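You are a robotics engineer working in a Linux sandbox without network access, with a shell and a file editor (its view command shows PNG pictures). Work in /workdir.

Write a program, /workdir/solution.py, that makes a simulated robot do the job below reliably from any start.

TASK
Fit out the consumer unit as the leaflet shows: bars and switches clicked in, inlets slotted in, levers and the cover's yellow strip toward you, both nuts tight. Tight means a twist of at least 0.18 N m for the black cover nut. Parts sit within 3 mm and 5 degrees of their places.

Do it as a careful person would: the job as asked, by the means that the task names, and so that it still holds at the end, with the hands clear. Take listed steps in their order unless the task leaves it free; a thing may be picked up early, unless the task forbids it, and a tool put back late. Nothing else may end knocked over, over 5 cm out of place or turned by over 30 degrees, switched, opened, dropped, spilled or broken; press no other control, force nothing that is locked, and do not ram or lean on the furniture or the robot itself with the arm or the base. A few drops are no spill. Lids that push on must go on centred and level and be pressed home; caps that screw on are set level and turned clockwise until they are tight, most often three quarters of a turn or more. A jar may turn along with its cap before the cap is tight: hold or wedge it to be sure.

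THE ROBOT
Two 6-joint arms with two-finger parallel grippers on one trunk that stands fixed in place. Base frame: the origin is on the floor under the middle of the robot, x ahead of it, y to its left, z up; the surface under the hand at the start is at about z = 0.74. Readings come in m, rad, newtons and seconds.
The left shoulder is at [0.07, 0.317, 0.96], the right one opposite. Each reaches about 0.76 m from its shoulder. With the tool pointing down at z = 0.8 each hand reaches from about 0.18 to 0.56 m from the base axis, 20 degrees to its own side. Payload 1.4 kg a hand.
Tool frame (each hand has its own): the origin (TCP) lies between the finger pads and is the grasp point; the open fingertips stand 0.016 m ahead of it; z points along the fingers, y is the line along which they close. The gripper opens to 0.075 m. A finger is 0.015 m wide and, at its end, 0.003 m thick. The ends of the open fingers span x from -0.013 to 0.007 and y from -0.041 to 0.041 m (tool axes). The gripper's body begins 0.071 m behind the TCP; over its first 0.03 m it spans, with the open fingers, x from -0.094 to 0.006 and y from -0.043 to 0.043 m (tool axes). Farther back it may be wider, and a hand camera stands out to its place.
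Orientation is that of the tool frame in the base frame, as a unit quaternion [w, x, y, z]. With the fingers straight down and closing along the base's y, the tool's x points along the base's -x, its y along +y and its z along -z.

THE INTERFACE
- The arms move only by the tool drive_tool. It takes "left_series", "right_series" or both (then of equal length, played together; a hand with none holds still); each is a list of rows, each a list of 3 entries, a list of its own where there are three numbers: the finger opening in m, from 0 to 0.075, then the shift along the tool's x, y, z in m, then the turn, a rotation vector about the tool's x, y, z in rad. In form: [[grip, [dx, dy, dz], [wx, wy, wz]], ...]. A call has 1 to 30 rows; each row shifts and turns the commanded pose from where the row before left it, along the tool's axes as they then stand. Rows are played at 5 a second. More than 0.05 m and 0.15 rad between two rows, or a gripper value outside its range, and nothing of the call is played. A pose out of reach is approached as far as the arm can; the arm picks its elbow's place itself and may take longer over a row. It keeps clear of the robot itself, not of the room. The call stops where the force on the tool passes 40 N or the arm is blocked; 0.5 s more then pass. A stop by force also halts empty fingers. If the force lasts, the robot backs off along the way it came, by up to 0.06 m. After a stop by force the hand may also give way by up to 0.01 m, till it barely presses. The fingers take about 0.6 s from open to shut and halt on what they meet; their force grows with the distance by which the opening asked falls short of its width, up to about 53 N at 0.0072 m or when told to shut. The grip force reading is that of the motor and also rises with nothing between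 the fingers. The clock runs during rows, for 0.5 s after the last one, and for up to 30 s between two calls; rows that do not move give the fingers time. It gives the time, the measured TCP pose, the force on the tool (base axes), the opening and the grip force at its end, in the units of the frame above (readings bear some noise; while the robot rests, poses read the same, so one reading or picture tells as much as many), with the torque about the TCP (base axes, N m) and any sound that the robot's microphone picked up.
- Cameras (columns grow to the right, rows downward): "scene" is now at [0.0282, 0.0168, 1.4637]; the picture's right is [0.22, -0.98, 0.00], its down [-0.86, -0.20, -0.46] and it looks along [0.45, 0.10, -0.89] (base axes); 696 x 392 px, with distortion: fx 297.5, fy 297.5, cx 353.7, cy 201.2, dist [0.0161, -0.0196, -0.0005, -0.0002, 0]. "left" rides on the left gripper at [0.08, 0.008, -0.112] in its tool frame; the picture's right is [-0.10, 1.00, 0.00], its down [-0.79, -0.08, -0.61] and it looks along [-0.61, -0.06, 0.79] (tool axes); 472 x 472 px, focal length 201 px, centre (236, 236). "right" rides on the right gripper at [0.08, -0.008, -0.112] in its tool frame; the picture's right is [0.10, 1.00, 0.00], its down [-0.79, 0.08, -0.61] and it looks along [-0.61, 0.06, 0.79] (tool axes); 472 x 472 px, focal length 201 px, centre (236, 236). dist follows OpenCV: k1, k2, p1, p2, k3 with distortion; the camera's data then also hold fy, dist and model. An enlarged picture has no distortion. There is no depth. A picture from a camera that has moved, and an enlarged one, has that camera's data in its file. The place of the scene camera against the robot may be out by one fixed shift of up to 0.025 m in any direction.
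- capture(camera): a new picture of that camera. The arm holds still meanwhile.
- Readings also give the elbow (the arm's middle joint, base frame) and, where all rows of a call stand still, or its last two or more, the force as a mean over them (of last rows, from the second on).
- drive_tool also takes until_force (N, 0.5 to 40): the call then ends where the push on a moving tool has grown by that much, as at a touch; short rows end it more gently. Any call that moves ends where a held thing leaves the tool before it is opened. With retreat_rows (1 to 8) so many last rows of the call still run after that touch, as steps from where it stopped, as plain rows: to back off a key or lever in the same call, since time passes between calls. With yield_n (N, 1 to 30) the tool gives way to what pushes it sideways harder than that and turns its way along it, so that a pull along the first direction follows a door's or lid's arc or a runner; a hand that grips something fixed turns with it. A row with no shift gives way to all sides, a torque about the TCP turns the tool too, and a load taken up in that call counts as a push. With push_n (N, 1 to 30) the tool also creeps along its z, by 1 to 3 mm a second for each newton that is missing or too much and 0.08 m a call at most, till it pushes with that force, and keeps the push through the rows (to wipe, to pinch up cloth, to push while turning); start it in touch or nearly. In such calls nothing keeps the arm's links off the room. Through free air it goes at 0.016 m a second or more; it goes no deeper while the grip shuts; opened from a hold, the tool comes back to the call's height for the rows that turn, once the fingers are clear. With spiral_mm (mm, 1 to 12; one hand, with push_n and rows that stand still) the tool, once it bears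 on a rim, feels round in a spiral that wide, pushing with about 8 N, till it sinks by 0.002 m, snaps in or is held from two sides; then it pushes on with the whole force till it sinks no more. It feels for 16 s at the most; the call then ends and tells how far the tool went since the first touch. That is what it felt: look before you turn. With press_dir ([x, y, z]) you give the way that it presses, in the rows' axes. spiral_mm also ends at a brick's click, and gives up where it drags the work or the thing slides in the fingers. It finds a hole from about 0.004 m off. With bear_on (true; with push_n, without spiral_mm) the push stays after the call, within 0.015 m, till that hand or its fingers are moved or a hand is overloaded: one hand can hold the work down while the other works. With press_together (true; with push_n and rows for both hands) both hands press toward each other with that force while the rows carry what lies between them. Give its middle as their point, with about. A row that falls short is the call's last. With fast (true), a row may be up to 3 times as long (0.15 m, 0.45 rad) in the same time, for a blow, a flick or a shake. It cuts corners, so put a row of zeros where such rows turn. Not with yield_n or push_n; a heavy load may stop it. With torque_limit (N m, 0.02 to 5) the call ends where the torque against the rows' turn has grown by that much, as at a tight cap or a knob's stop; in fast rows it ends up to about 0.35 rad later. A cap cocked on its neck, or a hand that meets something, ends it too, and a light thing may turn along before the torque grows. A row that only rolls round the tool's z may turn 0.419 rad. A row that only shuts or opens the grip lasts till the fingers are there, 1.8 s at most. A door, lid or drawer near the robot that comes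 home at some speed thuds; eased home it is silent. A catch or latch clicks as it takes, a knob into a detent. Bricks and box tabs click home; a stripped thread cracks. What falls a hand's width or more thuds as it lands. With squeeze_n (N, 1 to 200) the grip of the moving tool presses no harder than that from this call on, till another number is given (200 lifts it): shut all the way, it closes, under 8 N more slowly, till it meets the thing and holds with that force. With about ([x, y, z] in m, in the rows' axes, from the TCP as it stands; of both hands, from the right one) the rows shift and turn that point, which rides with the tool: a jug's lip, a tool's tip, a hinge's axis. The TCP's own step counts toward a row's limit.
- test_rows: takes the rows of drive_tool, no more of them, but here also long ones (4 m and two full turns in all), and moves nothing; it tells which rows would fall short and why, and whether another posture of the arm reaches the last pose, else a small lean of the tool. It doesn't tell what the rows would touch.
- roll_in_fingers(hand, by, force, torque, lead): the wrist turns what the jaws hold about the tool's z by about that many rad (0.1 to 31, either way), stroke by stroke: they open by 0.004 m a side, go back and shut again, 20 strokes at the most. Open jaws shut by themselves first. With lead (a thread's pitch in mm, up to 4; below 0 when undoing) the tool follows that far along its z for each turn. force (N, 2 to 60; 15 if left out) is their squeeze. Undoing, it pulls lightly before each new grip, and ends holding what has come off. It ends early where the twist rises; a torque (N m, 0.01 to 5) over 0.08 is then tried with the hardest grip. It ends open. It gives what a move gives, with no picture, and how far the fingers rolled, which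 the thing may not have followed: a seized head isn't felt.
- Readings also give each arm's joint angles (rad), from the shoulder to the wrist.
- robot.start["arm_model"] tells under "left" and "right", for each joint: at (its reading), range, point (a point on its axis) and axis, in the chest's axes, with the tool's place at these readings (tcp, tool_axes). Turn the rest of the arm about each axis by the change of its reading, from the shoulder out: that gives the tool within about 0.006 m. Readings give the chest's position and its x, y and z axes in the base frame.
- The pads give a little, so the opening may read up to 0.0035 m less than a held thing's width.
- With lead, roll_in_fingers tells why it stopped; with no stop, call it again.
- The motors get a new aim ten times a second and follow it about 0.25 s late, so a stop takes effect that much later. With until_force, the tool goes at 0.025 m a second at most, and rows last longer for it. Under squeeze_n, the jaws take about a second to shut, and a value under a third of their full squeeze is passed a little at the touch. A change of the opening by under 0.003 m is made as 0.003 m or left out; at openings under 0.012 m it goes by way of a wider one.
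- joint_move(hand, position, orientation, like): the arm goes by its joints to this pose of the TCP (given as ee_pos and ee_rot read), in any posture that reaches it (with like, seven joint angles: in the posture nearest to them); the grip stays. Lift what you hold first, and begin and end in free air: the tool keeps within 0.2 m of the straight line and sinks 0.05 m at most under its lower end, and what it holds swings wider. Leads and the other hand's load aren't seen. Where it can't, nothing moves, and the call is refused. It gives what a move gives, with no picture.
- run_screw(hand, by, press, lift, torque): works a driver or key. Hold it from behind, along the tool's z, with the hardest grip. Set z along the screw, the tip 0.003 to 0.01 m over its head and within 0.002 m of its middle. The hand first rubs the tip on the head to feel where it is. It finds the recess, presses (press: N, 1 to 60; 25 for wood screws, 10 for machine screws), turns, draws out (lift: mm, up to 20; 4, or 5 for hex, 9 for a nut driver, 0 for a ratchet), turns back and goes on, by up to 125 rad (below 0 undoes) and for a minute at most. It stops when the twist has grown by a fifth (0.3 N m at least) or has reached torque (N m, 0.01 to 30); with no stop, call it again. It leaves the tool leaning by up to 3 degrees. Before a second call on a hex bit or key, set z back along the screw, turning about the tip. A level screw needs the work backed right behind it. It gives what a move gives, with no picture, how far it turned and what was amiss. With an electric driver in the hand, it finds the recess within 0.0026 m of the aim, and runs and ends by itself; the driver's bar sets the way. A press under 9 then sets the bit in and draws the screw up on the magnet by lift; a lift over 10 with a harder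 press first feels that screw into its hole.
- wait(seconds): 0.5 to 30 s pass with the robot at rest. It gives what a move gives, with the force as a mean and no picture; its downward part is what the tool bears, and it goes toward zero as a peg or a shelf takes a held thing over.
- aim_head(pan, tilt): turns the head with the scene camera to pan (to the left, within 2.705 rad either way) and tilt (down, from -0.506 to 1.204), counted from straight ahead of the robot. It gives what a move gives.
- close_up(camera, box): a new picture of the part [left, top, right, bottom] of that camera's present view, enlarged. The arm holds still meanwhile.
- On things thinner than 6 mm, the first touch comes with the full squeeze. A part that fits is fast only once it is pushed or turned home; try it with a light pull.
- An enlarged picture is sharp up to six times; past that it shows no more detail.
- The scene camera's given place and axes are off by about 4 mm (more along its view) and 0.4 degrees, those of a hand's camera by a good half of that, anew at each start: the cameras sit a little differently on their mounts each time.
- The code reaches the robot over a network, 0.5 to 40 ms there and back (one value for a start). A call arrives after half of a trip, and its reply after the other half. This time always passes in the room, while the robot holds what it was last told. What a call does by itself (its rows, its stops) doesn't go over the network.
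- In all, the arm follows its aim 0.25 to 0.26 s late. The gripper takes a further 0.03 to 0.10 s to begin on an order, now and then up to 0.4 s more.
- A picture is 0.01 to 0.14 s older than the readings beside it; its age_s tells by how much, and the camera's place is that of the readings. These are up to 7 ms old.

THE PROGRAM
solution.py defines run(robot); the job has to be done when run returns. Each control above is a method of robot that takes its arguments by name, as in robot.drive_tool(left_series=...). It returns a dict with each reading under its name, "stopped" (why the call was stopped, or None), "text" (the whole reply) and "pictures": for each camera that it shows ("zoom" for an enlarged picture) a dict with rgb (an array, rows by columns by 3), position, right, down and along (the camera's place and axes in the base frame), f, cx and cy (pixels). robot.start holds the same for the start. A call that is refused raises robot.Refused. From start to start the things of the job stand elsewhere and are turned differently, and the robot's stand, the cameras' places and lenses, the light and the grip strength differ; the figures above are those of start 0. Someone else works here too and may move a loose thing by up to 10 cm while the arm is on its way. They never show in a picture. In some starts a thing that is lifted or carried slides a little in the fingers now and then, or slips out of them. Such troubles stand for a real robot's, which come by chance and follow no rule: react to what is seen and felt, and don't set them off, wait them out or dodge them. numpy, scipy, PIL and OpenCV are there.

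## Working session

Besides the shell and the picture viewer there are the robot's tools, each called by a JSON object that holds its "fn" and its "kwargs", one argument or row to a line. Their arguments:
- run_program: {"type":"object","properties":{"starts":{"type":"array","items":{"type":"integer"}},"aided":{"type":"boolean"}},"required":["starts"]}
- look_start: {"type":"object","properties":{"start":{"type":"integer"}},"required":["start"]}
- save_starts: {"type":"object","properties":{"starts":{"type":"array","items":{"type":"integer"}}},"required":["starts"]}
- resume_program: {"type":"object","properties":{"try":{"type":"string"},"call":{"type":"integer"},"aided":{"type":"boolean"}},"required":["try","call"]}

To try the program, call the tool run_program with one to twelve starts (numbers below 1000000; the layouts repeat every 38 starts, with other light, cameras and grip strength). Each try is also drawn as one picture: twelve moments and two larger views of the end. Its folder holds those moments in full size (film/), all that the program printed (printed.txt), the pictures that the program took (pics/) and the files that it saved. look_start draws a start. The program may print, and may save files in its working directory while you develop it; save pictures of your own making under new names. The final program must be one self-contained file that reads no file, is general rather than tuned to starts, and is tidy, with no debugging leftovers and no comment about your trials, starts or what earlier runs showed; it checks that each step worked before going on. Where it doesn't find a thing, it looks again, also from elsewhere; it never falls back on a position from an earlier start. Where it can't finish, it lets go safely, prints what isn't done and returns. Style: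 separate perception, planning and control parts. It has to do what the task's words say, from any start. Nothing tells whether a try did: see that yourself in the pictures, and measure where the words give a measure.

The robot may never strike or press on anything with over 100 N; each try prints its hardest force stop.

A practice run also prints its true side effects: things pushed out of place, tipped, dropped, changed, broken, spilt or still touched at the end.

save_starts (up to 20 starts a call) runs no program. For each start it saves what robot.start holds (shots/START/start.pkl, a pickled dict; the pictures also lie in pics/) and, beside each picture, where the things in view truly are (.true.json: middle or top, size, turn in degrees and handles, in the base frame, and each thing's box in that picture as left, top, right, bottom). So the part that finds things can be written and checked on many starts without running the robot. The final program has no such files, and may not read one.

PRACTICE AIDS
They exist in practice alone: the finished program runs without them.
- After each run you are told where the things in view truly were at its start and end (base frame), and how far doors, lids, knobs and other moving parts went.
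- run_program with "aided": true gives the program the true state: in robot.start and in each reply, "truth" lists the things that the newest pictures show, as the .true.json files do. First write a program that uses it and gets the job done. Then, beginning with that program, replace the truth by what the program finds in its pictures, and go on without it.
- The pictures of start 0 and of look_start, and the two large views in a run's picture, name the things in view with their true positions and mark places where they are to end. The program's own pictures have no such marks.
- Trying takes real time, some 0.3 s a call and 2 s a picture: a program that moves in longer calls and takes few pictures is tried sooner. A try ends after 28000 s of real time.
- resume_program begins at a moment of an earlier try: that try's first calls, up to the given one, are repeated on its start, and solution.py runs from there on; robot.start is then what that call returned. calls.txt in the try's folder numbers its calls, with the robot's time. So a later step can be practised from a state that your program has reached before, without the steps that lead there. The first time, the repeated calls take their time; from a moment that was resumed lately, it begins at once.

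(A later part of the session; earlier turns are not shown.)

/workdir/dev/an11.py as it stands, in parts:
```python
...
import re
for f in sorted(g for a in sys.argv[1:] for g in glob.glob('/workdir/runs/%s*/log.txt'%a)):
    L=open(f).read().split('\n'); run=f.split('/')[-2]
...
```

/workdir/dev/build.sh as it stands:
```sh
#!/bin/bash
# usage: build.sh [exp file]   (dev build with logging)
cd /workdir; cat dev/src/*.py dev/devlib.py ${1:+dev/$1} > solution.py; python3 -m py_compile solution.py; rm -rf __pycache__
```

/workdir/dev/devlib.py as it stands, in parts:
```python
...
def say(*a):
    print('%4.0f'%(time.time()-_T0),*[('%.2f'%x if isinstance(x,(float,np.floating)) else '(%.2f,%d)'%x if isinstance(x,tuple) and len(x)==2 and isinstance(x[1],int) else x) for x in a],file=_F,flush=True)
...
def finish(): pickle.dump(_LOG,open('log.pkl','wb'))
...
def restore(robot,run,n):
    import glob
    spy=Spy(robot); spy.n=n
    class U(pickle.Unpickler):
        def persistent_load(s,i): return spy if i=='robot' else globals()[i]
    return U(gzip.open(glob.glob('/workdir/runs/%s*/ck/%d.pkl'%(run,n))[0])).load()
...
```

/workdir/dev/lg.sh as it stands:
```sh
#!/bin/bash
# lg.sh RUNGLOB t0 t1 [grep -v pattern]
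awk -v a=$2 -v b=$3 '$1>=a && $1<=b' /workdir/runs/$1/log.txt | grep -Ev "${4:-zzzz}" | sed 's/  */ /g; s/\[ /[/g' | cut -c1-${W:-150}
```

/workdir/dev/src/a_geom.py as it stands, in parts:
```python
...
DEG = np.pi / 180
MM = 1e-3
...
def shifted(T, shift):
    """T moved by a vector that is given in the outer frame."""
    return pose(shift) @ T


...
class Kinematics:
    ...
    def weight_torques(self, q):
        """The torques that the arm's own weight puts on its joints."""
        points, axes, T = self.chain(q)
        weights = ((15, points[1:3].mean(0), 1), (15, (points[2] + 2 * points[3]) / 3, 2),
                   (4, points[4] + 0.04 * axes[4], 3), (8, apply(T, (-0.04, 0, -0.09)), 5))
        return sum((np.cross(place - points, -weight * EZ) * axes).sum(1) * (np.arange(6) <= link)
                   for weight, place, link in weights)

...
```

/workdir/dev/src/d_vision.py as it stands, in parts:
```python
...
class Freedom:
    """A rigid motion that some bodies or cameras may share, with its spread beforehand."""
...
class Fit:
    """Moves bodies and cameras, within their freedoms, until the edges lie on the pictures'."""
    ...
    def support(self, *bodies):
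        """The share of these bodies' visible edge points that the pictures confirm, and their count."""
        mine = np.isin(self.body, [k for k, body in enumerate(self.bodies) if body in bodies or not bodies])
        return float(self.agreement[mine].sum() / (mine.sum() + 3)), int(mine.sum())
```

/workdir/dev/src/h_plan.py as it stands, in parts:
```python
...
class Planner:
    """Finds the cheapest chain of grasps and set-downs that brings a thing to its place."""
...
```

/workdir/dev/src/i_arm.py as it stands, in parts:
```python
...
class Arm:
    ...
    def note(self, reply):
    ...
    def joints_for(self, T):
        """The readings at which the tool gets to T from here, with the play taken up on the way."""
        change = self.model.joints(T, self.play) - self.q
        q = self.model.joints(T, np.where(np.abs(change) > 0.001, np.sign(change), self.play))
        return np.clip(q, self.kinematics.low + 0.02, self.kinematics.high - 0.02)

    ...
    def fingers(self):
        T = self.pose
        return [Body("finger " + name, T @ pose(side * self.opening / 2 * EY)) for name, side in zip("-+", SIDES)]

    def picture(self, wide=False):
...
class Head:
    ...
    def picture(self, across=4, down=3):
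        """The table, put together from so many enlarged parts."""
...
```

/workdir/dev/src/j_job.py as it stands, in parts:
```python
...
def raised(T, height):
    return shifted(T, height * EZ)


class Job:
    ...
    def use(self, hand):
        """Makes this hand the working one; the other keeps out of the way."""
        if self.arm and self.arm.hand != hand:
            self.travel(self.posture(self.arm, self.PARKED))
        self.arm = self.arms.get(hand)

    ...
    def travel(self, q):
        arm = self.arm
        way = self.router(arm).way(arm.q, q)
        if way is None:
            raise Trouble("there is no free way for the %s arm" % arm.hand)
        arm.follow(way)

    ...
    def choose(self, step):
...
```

View /tmp/m.png

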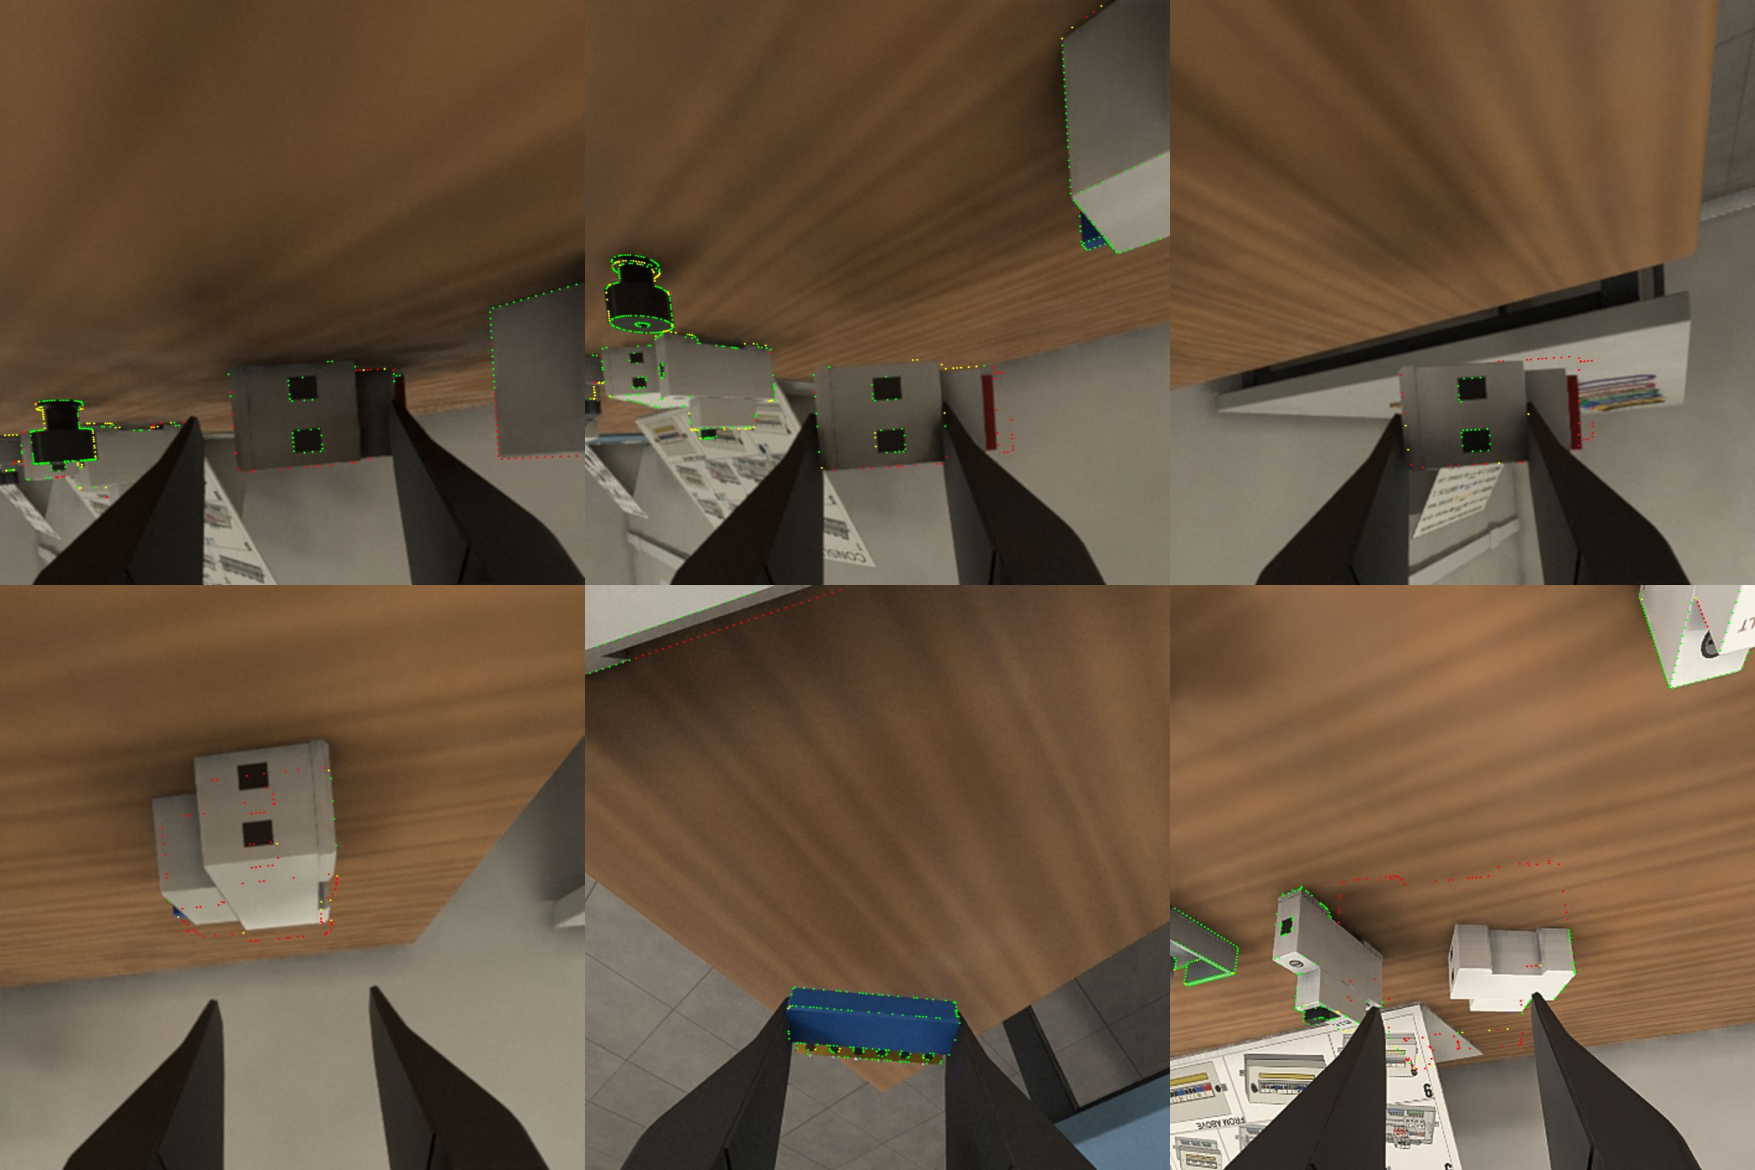

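```bash
cd /workdir; grep -A1 " refit " runs/031*/log.txt | grep -v "^--" | sed 's/runs\///; s/\/log.txt//; s/  */ /g; s/corr.*held//' | paste - - | sed 's/\t[^ ]*//' | cut -c5-130 | head -50; cat > dev/exp13.py <<'EOF'

def run(robot):
  job,step=restore(robot,'031_start46',361); R=job.robot
  try:
    body,move=job.choose(step); job.use(move.hand); arm=job.arm; arm.grip=move.opening
    job.travel(arm.joints_for(raised(move.pick,Planner.LIFT)))
    def meas(tag):
        pic=arm.picture(); T0=pic.T; best=None
        for dz in (0,-8,8):
          for dx in (0,-8,8):
            pic.T=shifted(T0,(dx*MM,0,dz*MM)); f=Fit([pic],[body],[Freedom([pic],T0[:3,3],8*MM,.3*DEG)],arm.fingers(),(20,10,5,3))
            if not best or f.support()[0]>best[0]: best=(f.support()[0],(pic.T-T0)[:3,3]/MM)
        say('meas',tag,*best,arm.q*1000,arm.kinematics.weight_torques(arm.q),arm.play)
    meas('first'); meas('second')
    for k in range(3): arm.note(R.wait(seconds=0.5)); meas('wait')
    for h in (0.04,0.06,0.08,0.06):
        arm.move(raised(move.pick,h)); meas(h)
  except Exception: say(traceback.format_exc())
  finish()
EOF
dev/build.sh exp13.py
```

```text
start13: 106 refit 0.55 [ 0.1 -0.8 -6.0 4.7 0.2 0.1] 106 look #15 l (0.85,766)  (0.51,137)
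start13: 163 refit 0.30 [ 0.4 3.6 2.9 18.7 0.9 0.2] 163 look #26 l (0.48,265)  (0.16,154)
start13: 169 refit 0.30 [-0.7 0.7 -2.9 13.7 1.0 -0.3] 169 look #27 l (0.66,480)  (0.22,173)
start13: 436 refit 0.64 [ 2.8 0.6 -1.0 0.5 -0.9 0.0] 436 look #81 r (0.80,781)  (0.57,80)
start13: 448 refit 0.61 [ 0.6 0.0 -0.3 0.1 -0.2 -0.0] 448 look #82 r (0.82,731)  (0.58,80)
start27: 123 refit 0.33 [-0.6 -2.0 2.9 13.1 -1.8 -0.2] 123 look #21 l (0.70,603)  (0.18,150)
start27: 131 refit 0.33 [-0.1 6.5 -2.0 1.0 -0.9 0.2] 131 look #22 l (0.59,399)  (0.23,170)
start27: 399 refit 0.89 [2.7 0.7 1.1 0.2 0.8 8.0] 399 look #59 l (0.91,685)  (0.87,159)
start27:1464 refit 0.58 [ 0.4 2.5 -2.5 6.1 -0.2 -0.3] look #211 l (0.54,90)  (0.54,90)
start42: 94 refit 0.60 [ 3.3 0.9 1.0 0.3 1.5 -1.1] 94 look #14 l (0.71,327)  (0.45,116)
start46: 478 refit 0.50 [-8.9 3.9 1.4 -0.2 1.5 11.6] 478 look #84 l (0.77,504)  (0.43,66)
start46: 485 refit 0.32 [-5.9 -3.7 -0.0 -0.1 -0.5 7.9] 485 look #85 l (0.33,68)  (0.33,68)
start46: 516 refit 0.50 [ 3.7 6.2 -1.7 -1.0 -0.6 -3.4] 516 look #87 l (0.77,701)  (0.38,67)
start50: 340 refit 0.71 [-2.5 0.1 -3.4 -0.0 11.5 0.9] 340 look #62 r (0.74,853)  (0.60,80)
start50: 487 refit 0.78 [ 2.1 0.1 -4.7 -0.1 -1.7 0.1] 487 look #80 r (0.72,907)  (0.58,81)
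start50: 609 refit 0.70 [-5.8 -0.3 11.6 -0.9 12.4 0.1] 609 look #108 r (0.68,931)  (0.58,82)
start7: 172 refit 0.59 [ 0.5 0.1 -0.2 0.1 -1.4 0.0] 172 look #27 r (0.81,778)  (0.53,78)
start7: 243 refit 0.77 [ 0.0 -0.1 -3.7 -0.1 0.4 -0.3] 243 look #39 l (0.86,932)  (0.73,70)
start7: 416 refit 0.47 [-0.0 0.2 0.3 0.1 0.1 0.5] 416 look #52 l (0.74,330)  (0.47,116)
start7: 437 refit 0.43 [-0.3 -0.3 -0.7 -0.3 0.2 0.2] 437 look #56 l (0.71,295)  (0.44,117)
start7: 527 refit 0.24 [0.0 1.2 3.2 0.7 0.7 0.2] 527 look #68 l (0.71,390)  (0.17,107)
```

{"fn": "resume_program", "kwargs": {
  "try": "031_start46",
  "call": 361
}}

```text
start 46: the program ran to its end; ended at 564 s after 20 calls; force stops 0; side effects: none; picture: runs/032_start46/film.png
truly, at the start (base frame, m): cable inlet middle [0.299, -0.151, 0.758], turned 155.0 degrees; cable inlet middle [0.236, -0.233, 0.758], turned 21.0 degrees; cable inlet middle [0.323, -0.297, 0.758], turned 65.0 degrees; cable inlet middle [0.379, -0.357, 0.758], turned 148.0 degrees; white front cover middle [0.343, -0.521, 0.763], turned -22.0 degrees; red main switch middle [0.715, 0.201, 0.758], turned 22.0 degrees; blue earth leakage switch middle [0.738, 0.314, 0.758], turned -108.0 degrees; narrow circuit breaker middle [0.662, 0.03, 0.776], turned -108.0 degrees; narrow circuit breaker middle [0.535, 0.303, 0.776], turned -102.0 degrees; narrow circuit breaker middle [0.517, 0.251, 0.776], turned -102.0 degrees; blue earth leakage switch middle [0.634, -0.026, 0.758], turned 23.0 degrees; narrow circuit breaker middle [0.503, 0.165, 0.776], turned -95.0 degrees; narrow circuit breaker middle [0.482, 0.126, 0.776], turned -109.0 degrees; narrow circuit breaker middle [0.351, 0.081, 0.776], turned -128.0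 degrees; green earth bar middle [0.449, 0.347, 0.746], turned -148.0 degrees; blue neutral bar middle [0.418, 0.234, 0.746], turned -98.0 degrees
truly, at the end (base frame, m): cable inlet middle [0.521, -0.256, 0.762], turned 76.0 degrees; cable inlet middle [0.535, -0.202, 0.762], turned -105.0 degrees; cable inlet middle [0.548, -0.147, 0.762], turned 75.0 degrees; cable inlet middle [0.562, -0.093, 0.762], turned -105.0 degrees; white front cover middle [0.343, -0.521, 0.763], turned -22.0 degrees; red main switch middle [0.486, -0.067, 0.783], turned -104.0 degrees; blue earth leakage switch middle [0.738, 0.314, 0.758], turned -108.0 degrees; narrow circuit breaker middle [0.662, 0.03, 0.776], turned -108.0 degrees; narrow circuit breaker middle [0.535, 0.303, 0.776], turned -102.0 degrees; narrow circuit breaker middle [0.517, 0.251, 0.776], turned -102.0 degrees; blue earth leakage switch middle [0.634, -0.026, 0.758], turned 23.0 degrees; narrow circuit breaker middle [0.503, 0.165, 0.776], turned -95.0 degrees; narrow circuit breaker middle [0.482, 0.126, 0.776], turned -109.0 degrees; narrow circuit breaker middle [0.351, 0.081, 0.776], turned -128.0 degrees; green earth bar middle [0.419, -0.061, 0.756], turned 75.0 degrees; blue neutral bar middle [0.4, -0.139, 0.756], turned -105.0 degrees
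```

```bash
cd /workdir; dev/lg.sh 032* 0 999 | cut -c1-200
```

```text
 430 meas first 0.88 [6.1 1.1 3.4] [141.0 1004.0 -399.8 -7.0 -376.8 305.0] [0.0 14.1 6.5 1.3 0.1 -0.0] [-0.9 1.0 1.0 -1.0 -1.0 1.0]
 431 meas second 0.88 [6.0 1.1 3.4] [141.0 1004.0 -399.8 -7.0 -376.8 305.0] [0.0 14.1 6.5 1.3 0.1 -0.0] [-0.9 1.0 1.0 -1.0 -1.0 1.0]
 432 meas wait 0.88 [6.5 1.2 3.6] [141.0 1004.0 -399.8 -5.0 -376.8 305.0] [0.0 14.1 6.5 1.3 0.1 -0.0] [-0.9 1.0 1.0 -1.0 -1.0 1.0]
 433 meas wait 0.88 [6.5 1.2 3.7] [141.0 1004.0 -399.8 -5.0 -376.8 305.0] [0.0 14.1 6.5 1.3 0.1 -0.0] [-0.9 1.0 1.0 -1.0 -1.0 1.0]
 434 meas wait 0.88 [6.4 1.2 3.6] [141.0 1004.0 -399.8 -5.0 -376.8 305.0] [0.0 14.1 6.5 1.3 0.1 -0.0] [-0.9 1.0 1.0 -1.0 -1.0 1.0]
 435 meas 0.04 0.89 [6.1 1.7 2.9] [140.0 1040.0 -380.8 -58.0 -376.8 305.0] [0.0 14.2 6.3 1.3 0.1 -0.0] [-0.8 1.0 1.0 -1.0 -0.2 -0.7]
 437 meas 0.06 0.89 [6.7 1.4 3.3] [140.0 997.0 -395.8 -16.0 -376.8 309.0] [0.0 14.1 6.5 1.3 0.1 -0.0] [-0.8 -1.0 -1.0 1.0 -0.2 0.6]
 438 meas 0.08 0.90 [6.1 1.0 2.3] [140.0 970.0 -416.8 33.0 -374.8 309.0] [0.0 14.1 6.6 1.3 0.1 -0.0] [-0.8 -1.0 -1.0 1.0 0.4 0.6]
 439 meas 0.06 0.89 [6.8 1.3 4.2] [140.0 1005.0 -390.8 -19.0 -376.8 309.0] [0.0 14.1 6.4 1.3 0.1 -0.0] [-0.8 1.0 1.0 -1.0 -0.2 0.6]
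```

```bash
cd /workdir/dev && wc -l src/*.py && cat build.sh && cat exp8.py && cat ed.py
```

```text
   172 src/a_geom.py
   113 src/b_shapes.py
   117 src/c_models.py
   278 src/d_vision.py
   273 src/e_detect.py
   109 src/f_track.py
    85 src/g_world.py
   398 src/h_plan.py
   273 src/i_arm.py
   429 src/j_job.py
  2247 total
# NOTES (dev only)
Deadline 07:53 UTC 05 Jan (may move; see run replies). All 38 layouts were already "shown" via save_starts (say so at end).
Leaflet order: 2) bars L->R green, blue, blue (front holders, screws up) 3) 4 inlets (back slots) 4) red main (slots1-2)+RCD (3-4)
5) 3 breakers 6) RCD 7) 3 breakers 8) cover (yellow strip toward robot) 9) 2 nuts on posts. Levers toward robot.
Truth lists only 16 things (no nuts, no base, only one of the 2 blue bars). shots/N = saved starts 0..39; dev/truth.py; dev/mont.py (montage).
Bars nearly always lie on side; wide switches mostly on side; breakers upright yaw -137..-47; inlets upright any yaw; cover any yaw, right side.
Parts lie up to 0.76 m from the left shoulder (top-down reach ~0.55) -> tilted grasps needed. Table z=0.74, always wood.
#!/bin/bash
# usage: build.sh [exp file]   (dev build with logging)
cd /workdir; cat dev/src/*.py dev/devlib.py ${1:+dev/$1} > solution.py; python3 -m py_compile solution.py; rm -rf __pycache__

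def run(robot):
  job=Job(Spy(robot)); S=int(os.getcwd().split('start')[-1])
  try:
    job.begin()
    for k in {7:range(7,19)}.get(S,range(19)):
        job.bring(job.steps[k])
    job.use(None)
    checkpoint(job,'end')
  except Exception: say(traceback.format_exc())
  import resource; say('mem',resource.getrusage(0).ru_maxrss//1000,'cpu',time.process_time())
  finish()
import glob
def F(k): return glob.glob('/workdir/dev/src/%s_*.py'%k)[0]
def sub(k,a,b,c=1):
    f=F(k); s=open(f).read(); assert a in s,(f,a); open(f,'w').write(s.replace(a,b,c))
def span(k,a,b,new):
    """replace from a up to (not including) b; b None = end of file"""
    f=F(k); s=open(f).read(); i=s.index(a); j=len(s) if b is None else s.index(b,i+1); open(f,'w').write(s[:i]+new+s[j:])
```

```bash
cd /workdir/dev && cat src/j_job.py
```

```text
# ======================================================================================
# Control: the job
# ======================================================================================

Step = collections.namedtuple("Step", "name kind place mouth")  # mouth: the height at which it meets its guides


def leaflet_steps():
    """The parts in the leaflet's order, with their places in the unit's frame."""
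    rows = [(kind, (x, BAR_Y, FLOOR), 6) for kind, x in zip(("earth bar", "neutral bar", "neutral bar"), BAR_X)]
    rows += [("inlet", (x, INLET_Y, FLOOR), 23.3) for x in INLET_X]
    used = 0
    for kind in ["main switch"] + (["leakage switch"] + ["breaker"] * 3) * 2:
        modules = 2 if kind in WIDE_SWITCHES else 1
        rows.append((kind, ((used + modules / 2 - 6) * PITCH, 0, RAIL_SEAT), 5.5))
        used += modules
    rows += [("cover", (0, 0, COVER_SEAT), 16.5)]
    rows += [("nut", (side * POST_X, 0, THREAD_START), STUD_TOP - THREAD_START) for side in SIDES]
    return [Step("%s (part %d)" % (kind, k + 1), kind, pose(np.array(place) * MM), mouth * MM)
            for k, (kind, place, mouth) in enumerate(rows)]


def raised(T, height):
    return shifted(T, height * EZ)


class Job:
    PARKED = (115 * DEG, 0.05, 0.2, 1.3, 0, 0)
    READY = (-0.5, 0.05, 0.3, 1.2, 0, 0)
    NUT_SQUEEZE, NUT_TORQUE = 45, 0.26

    def __init__(self, robot):
        self.robot, self.steps = robot, leaflet_steps()
        self.arms = {hand: Arm(robot, hand) for hand in HANDS}
        self.arm = None

    def begin(self):
        for arm in self.arms.values():
            arm.jump(self.posture(arm, self.PARKED))
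        self.head = Head(self.robot)
        picture, kinds = self.head.picture(), [step.kind for step in self.steps]
        self.world = World(*survey(picture, kinds), kinds)
        self.head.T = picture.T
        say("survey", len(self.world.bodies), keep(picture, Outline(picture, self.world.bodies)))
        self.planner = Planner(self.world, {hand: arm.model for hand, arm in self.arms.items()})
        for hand in HANDS[::-1]:
            self.get_to_know(hand)
        self.search_with_hands(picture)

    @staticmethod
    def posture(arm, left_angles):
        return np.array(left_angles) * (1 if arm.hand == "left" else (-1, 1, 1, 1, -1, -1))

    def use(self, hand):
        """Makes this hand the working one; the other keeps out of the way."""
        if self.arm and self.arm.hand != hand:
            self.travel(self.posture(self.arm, self.PARKED))
        self.arm = self.arms.get(hand)

    def get_to_know(self, hand):
        """Finds where a hand truly is, from postures that are far apart."""
        self.use(hand)
        arm = self.arm
        self.travel(self.posture(arm, self.READY))
        arm.find_own_fingers()
        marks = [apply(body.T, body.shape.points[:int(150 * body.shape.radius)]) for body in self.world.bodies if body.kind != "leaflet"]
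        postures, in_view = self.router(arm).viewpoints(arm.mount, np.vstack(marks))
        postures = list(postures[in_view.sum(1) > 25][:40])
        for _ in range(min(9, len(postures))):
            doubts = np.array([np.linalg.norm(arm.model.doubt(q)[:3]) for q in postures])
            if doubts.max() < 2.7 * MM:
                return
            self.travel(postures.pop(np.argmax(np.log(doubts) - 0.1 * np.abs(np.array(postures) - arm.q).sum(1))))
            arm.look(self.world, wide=True)
        raise Trouble("the %s hand's camera does not show the things where they should be" % hand)

    def router(self, arm):
        load = apply(arm.hold, arm.held.shape.points[:150]) if arm.held else np.zeros((0, 3))
        return Router(self.world, arm.model, max(arm.opening, arm.grip), load)

    def travel(self, q):
        arm = self.arm
        way = self.router(arm).way(arm.q, q)
        if way is None:
            raise Trouble("there is no free way for the %s arm" % arm.hand)
        arm.follow(way)

    def look(self):
        return self.arm.look(self.world)

    def missing(self):
        return self.world.missing(arm.held for arm in self.arms.values() if arm.held)

    def find_in(self, finder, occluders=()):
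        found = finder.find(self.missing(), self.world.bodies + list(occluders), fallen=True)
        say("  found", [(b.kind, b.middle / MM, b.T[2, :3], b.q) for b in found], keep(finder.picture, Outline(finder.picture, self.world.bodies + found)))
        self.world.bodies += found
        sort_wide_switches(self.world.loose())

    def search_with_hands(self, scene, views=8):
        """Looks for missing things with the hands' cameras, in the likeliest places first."""
        spots, weights = self.world.hiding_places(scene)
        for _ in range(views):
            if not self.missing():
                break
            options = []
            for arm in self.arms.values():
                postures, in_view = self.router(arm).viewpoints(arm.mount, spots, 600)
                cameras = (arm.model.rough_chain(postures)[2] @ arm.mount)[:, None, :3, 3]
                worth = (in_view * unit(cameras - spots)[..., 2] ** 3) @ weights * (1.5 if arm is self.arm else 1)
                options.append((worth.max(), arm.hand, postures[worth.argmax()]))
            _, hand, posture = max(options, key=lambda option: option[0])
            self.use(hand)
            self.travel(posture)
            picture = self.look().picture
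            self.find_in(Finder(picture, picture.T[:2, 3] - 0.35, picture.T[:2, 3] + 0.35), self.arm.fingers())
            weights *= np.where(self.world.spots_in_view(picture, spots), 0.2, 1) * np.where(picture.holds(picture.project(spots)), 0.6, 1)
        self.world.lost_at = []

    def take_stock(self):
        """Checks all things on the table anew and searches for those that are missing."""
        self.use(None)
        picture = self.head.picture()
        self.world.review(picture)
        self.find_in(Finder(picture))
        self.search_with_hands(picture)

    def look_around(self):
        """Looks with the hand's and the scene camera before the hand goes down."""
        fit = self.look()
        for picture in [fit.picture] * fit.good + [self.head.picture(2, 1)]:
            self.world.notice_gaps(picture)
        if self.world.lost_at and self.missing():
            raise Trouble("a %s is no longer where it was" % self.missing()[0])
        if not fit.good:
            self.planner.shunned.append((self.arm.hand, raised(self.arm.pose, -Planner.LIFT)))
            raise Trouble("the %s hand's camera does not show the things where they should be" % self.arm.hand)
        return fit

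    def carry(self, *poses, **options):
        """Brings the held thing through these poses."""
        self.arm.move(*(T @ inv(self.arm.hold) for T in poses), **options)

    def off(self, T):
        """Where the held thing is in the frame of a pose."""
        return (inv(T) @ self.arm.held_pose)[:3, 3]

    def identify(self, body, fit):
        """Makes sure of a loose thing's place, and of a switch's kind and side; tells whether these were as known."""
        kind, T = body.kind, body.T
        others = near(body, self.world.bodies) + self.arm.fingers()
        if fit.support(body)[0] < 0.65 and refit_resting(fit.picture, body, others) < 0.55:
            self.world.lose(body)
            self.find_in(Finder(fit.picture, body.middle[:2] - 0.2, body.middle[:2] + 0.2), self.arm.fingers())
            if self.missing():
                raise Trouble("the %s is not where it should be" % kind)
            self.world.lost_at = []
            return False
        if kind in SWITCHES:
            read_lever(fit.picture, body, others)
            sort_wide_switches(self.world.loose())
        return body.kind == kind and gap(body.T, T)[1] < 1

    def pick(self, body, move):
        """Lifts a thing; gives False if it has to be planned anew."""
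        body.T, grasp = move.source, inv(move.source) @ move.pick
        self.use(move.hand)
        arm = self.arm
        arm.grip = move.opening
        self.travel(arm.joints_for(raised(body.T @ grasp, Planner.LIFT)))
        if not self.identify(body, self.look_around()):
            return False
        arm.move(raised(body.T @ grasp, 0.035), body.T @ grasp)
        self.look()
        say("  at", err(body.T @ grasp, arm.pose))
        if 1.5 * MM < gap(arm.pose, body.T @ grasp)[0] < 7 * MM:
            arm.move(body.T @ grasp)
        if gap(arm.pose, body.T @ grasp)[0] > 4 * MM:
            self.planner.shunned.append((arm.hand, move.pick))
            raise Trouble("the fingers did not get round the %s" % body.kind)
        arm.set_grip(0)
        if not -4 * MM < arm.opening - move.width < 2 * MM:
            self.planner.shunned.append((arm.hand, move.pick))
            say("  opening", arm.opening / MM)
            if arm.opening > 6 * MM and arm.kinematics.bend(arm.q) < 0.7:
                arm.move(shifted(arm.pose, 0.03 * unit((arm.kinematics.root - body.middle) * (1, 1, 0))), touching=True)
            arm.set_grip(max(arm.opening + 2 * FINGER_GAP, move.opening))
            raise Trouble("the fingers did not close on the %s" % body.kind)
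        self.world.bodies = [other for other in self.world.bodies if other is not body]
        self.taken = Body(body.kind, body.T), move.grasp
        miss = inv(arm.pose) @ body.T @ grasp
        grasp = grasps_of(body.kind).T[move.grasp[1:]]
        body.T = arm.pose @ pose(miss[:3, 3] * (1, 0, 1), rot(rotvec(miss) * EY)) @ inv(grasp)
        arm.take(body)
        clear = shifted(arm.pose, self.world.way_out(body))
        arm.move(clear, raised(clear, Planner.LIFT))
        self.look()
        say("  hold", err(np.eye(4), arm.hold @ grasp), arm.opening / MM, 'w', arm.lag.values[-1])
        return True

    def let_go(self, room=FINGER_GAP):
        arm, body = self.arm, self.arm.held
        body.T = arm.held_pose
        arm.set_grip(arm.opening + 2 * room)
        arm.take(None)
        self.world.bodies.append(body)
        arm.move(raised(arm.pose, Planner.LIFT))

    def set_down(self, move):
        arm, body = self.arm, self.arm.held
        self.travel(arm.joints_for(raised(move.place, Planner.LIFT)))
        self.look_around()
        T = move.place @ arm.hold
        T = raised(T, TABLE_Z - MM - apply(T, body.shape.corners)[..., 2].min())
        self.carry(T, touching=True)
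        say("  down", err(T, arm.held_pose), 'w', arm.lag.values[-1])
        self.let_go()
        body.T = shifted(move.target, (body.middle - apply(move.target, body.shape.middle)) * (1, 1, 0))
        fit = self.look()
        say("  rests", fit.support(body))
        self.identify(body, fit)

    def hover(self, T, tolerance):
        """Brings the held thing to a pose in free air, as exactly as the joints allow."""
        for _ in range(3):
            self.carry(T)
            say("  hover", err(T, self.arm.held_pose))
            if np.abs(self.off(T)[:2]).max() < tolerance:
                break

    def mount(self, step, move):
        arm, body, seat = self.arm, self.arm.held, move.target
        aside = self.world.unit.T[:3, 0] * 3.5 * MM * (body.kind in SWITCHES)
        self.travel(arm.joints_for(shifted(seat @ inv(arm.hold), 2 * aside + Planner.LIFT * EZ)))
        self.look()
        self.carry(shifted(seat, aside + max(0.035, step.mouth + 0.015) * EZ))
        self.look()
        checkpoint(self, "hover", step, move)
        self.latched_before = self.latches()
        if not any(self.insert(step, seat, attempt) for attempt in range(14 if body.kind in ("nut", "cover") else 5)):
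            self.planner.shunned.append((arm.hand, move.place))
            raise Trouble("the %s does not go into its place" % body.kind)
        self.let_go(FINGER_GAP + 0.06 * abs(seat[2, 1]))
        body.T, body.fixed = self.world.unit.T @ step.place, True
        if body.kind in BARS + SWITCHES:
            for part in [other for other in self.world.bodies[::-1] if other.fixed and other.kind in BARS + SWITCHES][:4]:
                if not self.clicked():
                    self.press_home(part)
        if not self.sits(body, body.T) or body.kind in BARS + SWITCHES and not self.clicked():
            self.world.lose(body)
            raise Trouble("the %s has not stayed in its place" % body.kind)

    def latches(self):
        return sum(arm.latches for arm in self.arms.values())

    def clicked(self):
        """Whether one latch more has been heard to take than to let go."""
        return self.latches() > self.latched_before

    def press_home(self, body):
        """Presses on a part with the shut fingers, clear of its lever and button."""
        spot = (0, 0, 26) if body.kind in BARS else (-5 * (body.kind == "leakage switch"), 9, 66)
        plan = self.planner.poke(apply(body.T, np.array(spot) * MM))
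        if plan:
            hand, tool = plan
            self.use(hand)
            self.arm.grip = 0
            self.travel(self.arm.joints_for(raised(tool, 0.04)))
            fit = self.look()
            twin = Body(body.kind, raised(body.T, 3 * MM)); f2 = Fit([fit.picture], [twin], [Freedom([twin], twin.middle, 3 * MM, 4 * DEG)], near(body, self.world.bodies) + self.arm.fingers()); say("  poke", hand, 'tilt %.0f' % (np.arccos(-tool[2, 2]) / DEG), err(body.T, twin.T), f2.support())
            self.arm.move(raised(tool, 0.015), tool, touching=True)
            self.press_until_click(2 * PAD)
            self.arm.move(raised(tool, 0.04))

    def proud(self, seat):
        """How far the higher end of the held thing is above its seat."""
        half = self.arm.held.shape.high[0]
        return apply(inv(seat) @ self.arm.held_pose, np.outer(SIDES, half * EX))[:, 2].max()

    def sits(self, body, seat):
        """Whether the hand's camera shows a thing in its seat, and not rather some way above it."""
        picture, twin = self.look().picture, Body(body.kind, seat)
        others, seated, high = near(body, self.world.bodies) + self.arm.fingers(), 0, 0
        for twin.T in (raised(seat, height * MM) for height in (0, 5, 10, 20)):
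            freedom = Freedom([twin], twin.middle, (0.4 * MM, 0.4 * MM, 2 * MM))
            support = Fit([picture], [twin], [freedom], others, (8, 5, 3)).support()[0]
            if twin.T[2, 3] - seat[2, 3] < 3 * MM:
                seated = max(seated, support)
            else:
                high = max(high, support)
        say("  sits", seated, high)
        return seated > max(0.25, high - 0.15)

    def insert(self, step, seat, attempt):
        """Tries to bring the held thing home from above; later attempts aim ever farther to the side."""
        arm = self.arm
        aim = shifted(seat, rot(2.4 * attempt * EZ) @ EX * 0.45 * MM * np.sqrt(attempt))
        if step.kind == "inlet":
            self.rock_in(raised(aim, step.mouth))
        else:
            self.hover(raised(aim, step.mouth + 5 * MM), 1.2 * MM if step.kind in BARS + SWITCHES else 0.8 * MM)
            self.carry(raised(aim, step.mouth - 7 * MM), speed=0.1, touching=True)
        self.look()
        say("  seen", err(seat, arm.held_pose), "bend", arm.kinematics.bend(arm.q))
        if step.kind in BARS + SWITCHES:
            if self.clicked() or np.abs(self.off(seat)[:2]).max() < 2.5 * MM and self.proud(seat) < 8 * MM:
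                self.press_until_click(PAD)
                self.carry(seat, touching=True)
                if self.clicked() or seat[2, 1] > 0.02:
                    return True
        elif self.proud(seat) < step.mouth - 2 * MM:
            for depth in (2 * MM, 8 * MM):
                self.carry(raised(seat, -depth), speed=0.15, touching=True)
                say("  seat", err(seat, arm.held_pose))
                if self.proud(seat) < 2.5 * MM:
                    return True
        self.carry(raised(seat, step.mouth + 12 * MM))
        self.look()
        return False

    def rock_in(self, T):
        """Dips one end of an inlet into its guide, leans it against that, and lets the other end follow."""
        def way(side):
            stages = ((-1.7, 11, 12), (-1.7, 0, 12), (3, -1, 12), (3, -4, 0), (0, -9, 0))  # mm out, mm up, degrees
            return np.array([T @ pose((side * x * MM, 0, z * MM), rot(side * angle * DEG * EY)) for x, z, angle in stages])

        above, *rest = max(map(way, SIDES), key=lambda poses: self.arm.model.rough_joints(poses[0] @ inv(self.arm.hold))[1])
        self.hover(above, 1.2 * MM)
        self.carry(*rest, speed=0.15, touching=True)

    def press_until_click(self, point):
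        arm = self.arm
        for k in range(8):
            if self.clicked() or np.linalg.norm(arm.force) > 32:
                break
            arm.push(-5 * EZ, point)
        say("  pressed", 5 * k, arm.force, self.clicked())

    def tighten(self, nut):
        """Turns a nut down its stud, stroke by stroke, until it has twice held against the torque."""
        seat = raised(nut.T, self.world.unit.T[2, 3] + (COVER_SEAT + COVER_TOP) * MM - nut.T[2, 3])
        plan = self.planner.stroke(nut)
        if not plan:
            raise Trouble("no hand can turn the nut")
        hand, stroke = plan
        say("stroke", hand, len(stroke), 'tilt %.0f' % (np.arccos(-stroke[0, 2, 2]) / DEG))
        self.use(hand)
        arm, ajar, stops = self.arm, 2 * (nut.shape.high[0] + FINGER_GAP), 0
        arm.grip = ajar
        self.travel(arm.joints_for(raised(nut.T @ stroke[0], Planner.LIFT)))
        self.look()
        arm.move(nut.T @ stroke[0])
        for count in range(300 // (len(stroke) - 1) + 3):
            if count % 3 == 0:
                self.look()
            arm.set_grip(0, squeeze_n=self.NUT_SQUEEZE)
            if not 0.02 < arm.opening < 0.028:
                raise Trouble("the fingers did not close on the nut")
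            stopped = arm.twist(raised(nut.T, -1.5 * MM) @ stroke, self.NUT_TORQUE, 0.4 if stops else 1.1)
            done = np.argmin([gap(arm.pose, T)[1] for T in nut.T @ stroke])
            say("  twist", count, stopped, done, err(nut.T @ stroke[done], arm.pose), arm.force)
            nut.T = raised(nut.T, -min(done / 24 * THREAD_PITCH * MM, nut.T[2, 3] - seat[2, 3]))
            arm.set_grip(ajar, squeeze_n=200)
            stops = stops + 1 if stopped else 0
            if stops == 2:
                if self.sits(nut, seat):
                    return arm.move(raised(arm.pose, Planner.LIFT))
                arm.set_grip(0)
                stops = 0
            arm.move(*nut.T @ stroke[done::-1], speed=1.1, touching=not arm.grip)
        raise Trouble("the nut does not get tight")

    def choose(self, step):
        place = self.world.unit.T @ step.place
        options = [(move, body) for body in self.world.loose(step.kind) if (move := self.planner.first_move(body, place))]
        if not options:
            raise Trouble("no %s is within reach" % step.kind)
        move, body = min(options, key=lambda option: option[0].cost)
        keep = []
        while move and move.blockers:
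            keep.append(body)
            body = move.blockers[0]
            move = self.planner.first_move(body, None, keep)
        if not move:
            raise Trouble("a %s is in the way" % body.kind)
        return body, move

    def recover(self):
        """Gets back to empty hands and a known table."""
        arm = self.arm
        if arm and arm.held and (arm.slipped or arm.opening < 3 * MM):
            arm.held.T = arm.held_pose
            self.world.lose(arm.held)
            arm.take(None)
            arm.set_grip(arm.opening + 2 * FINGER_GAP)
        if arm and arm.pose[2, 3] < TABLE_Z + 0.11:
            arm.move(raised(arm.pose, Planner.LIFT))
        self.take_stock()
        for arm in self.arms.values():
            if arm.held:
                self.use(arm.hand)
                body, grasp = self.taken
                move = self.planner.first_move(body, grasp=grasp)
                if not move:
                    raise Trouble("there is no room to put the %s down" % body.kind)
                self.set_down(move)

    def bring(self, step):
        troubled = False
        for _ in range(10):
            try:
                if troubled:
                    self.recover()
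                    troubled = False
                checkpoint(self, "move", step)
                body, move = self.choose(step)
                say(step.name, "call", self.robot.n, body.kind, body.middle / MM, move.hand, move.cost, "final" * int(move.final), 'tilt %.0f' % (np.arccos(-move.pick[2, 2]) / DEG), move.width / MM, 'skew %.0f lean %.0f' % (self.planner.skew / DEG, move.target[2, 1] / DEG * move.final))
                if not self.pick(body, move):
                    continue
                if move.final:
                    self.mount(step, move)
                    return self.tighten(body) if body.kind == "nut" else None
                self.set_down(move)
            except Trouble as trouble:
                say("TROUBLE", trouble); count_trouble(step)
                troubled = True
        raise Trouble("gave up")
```

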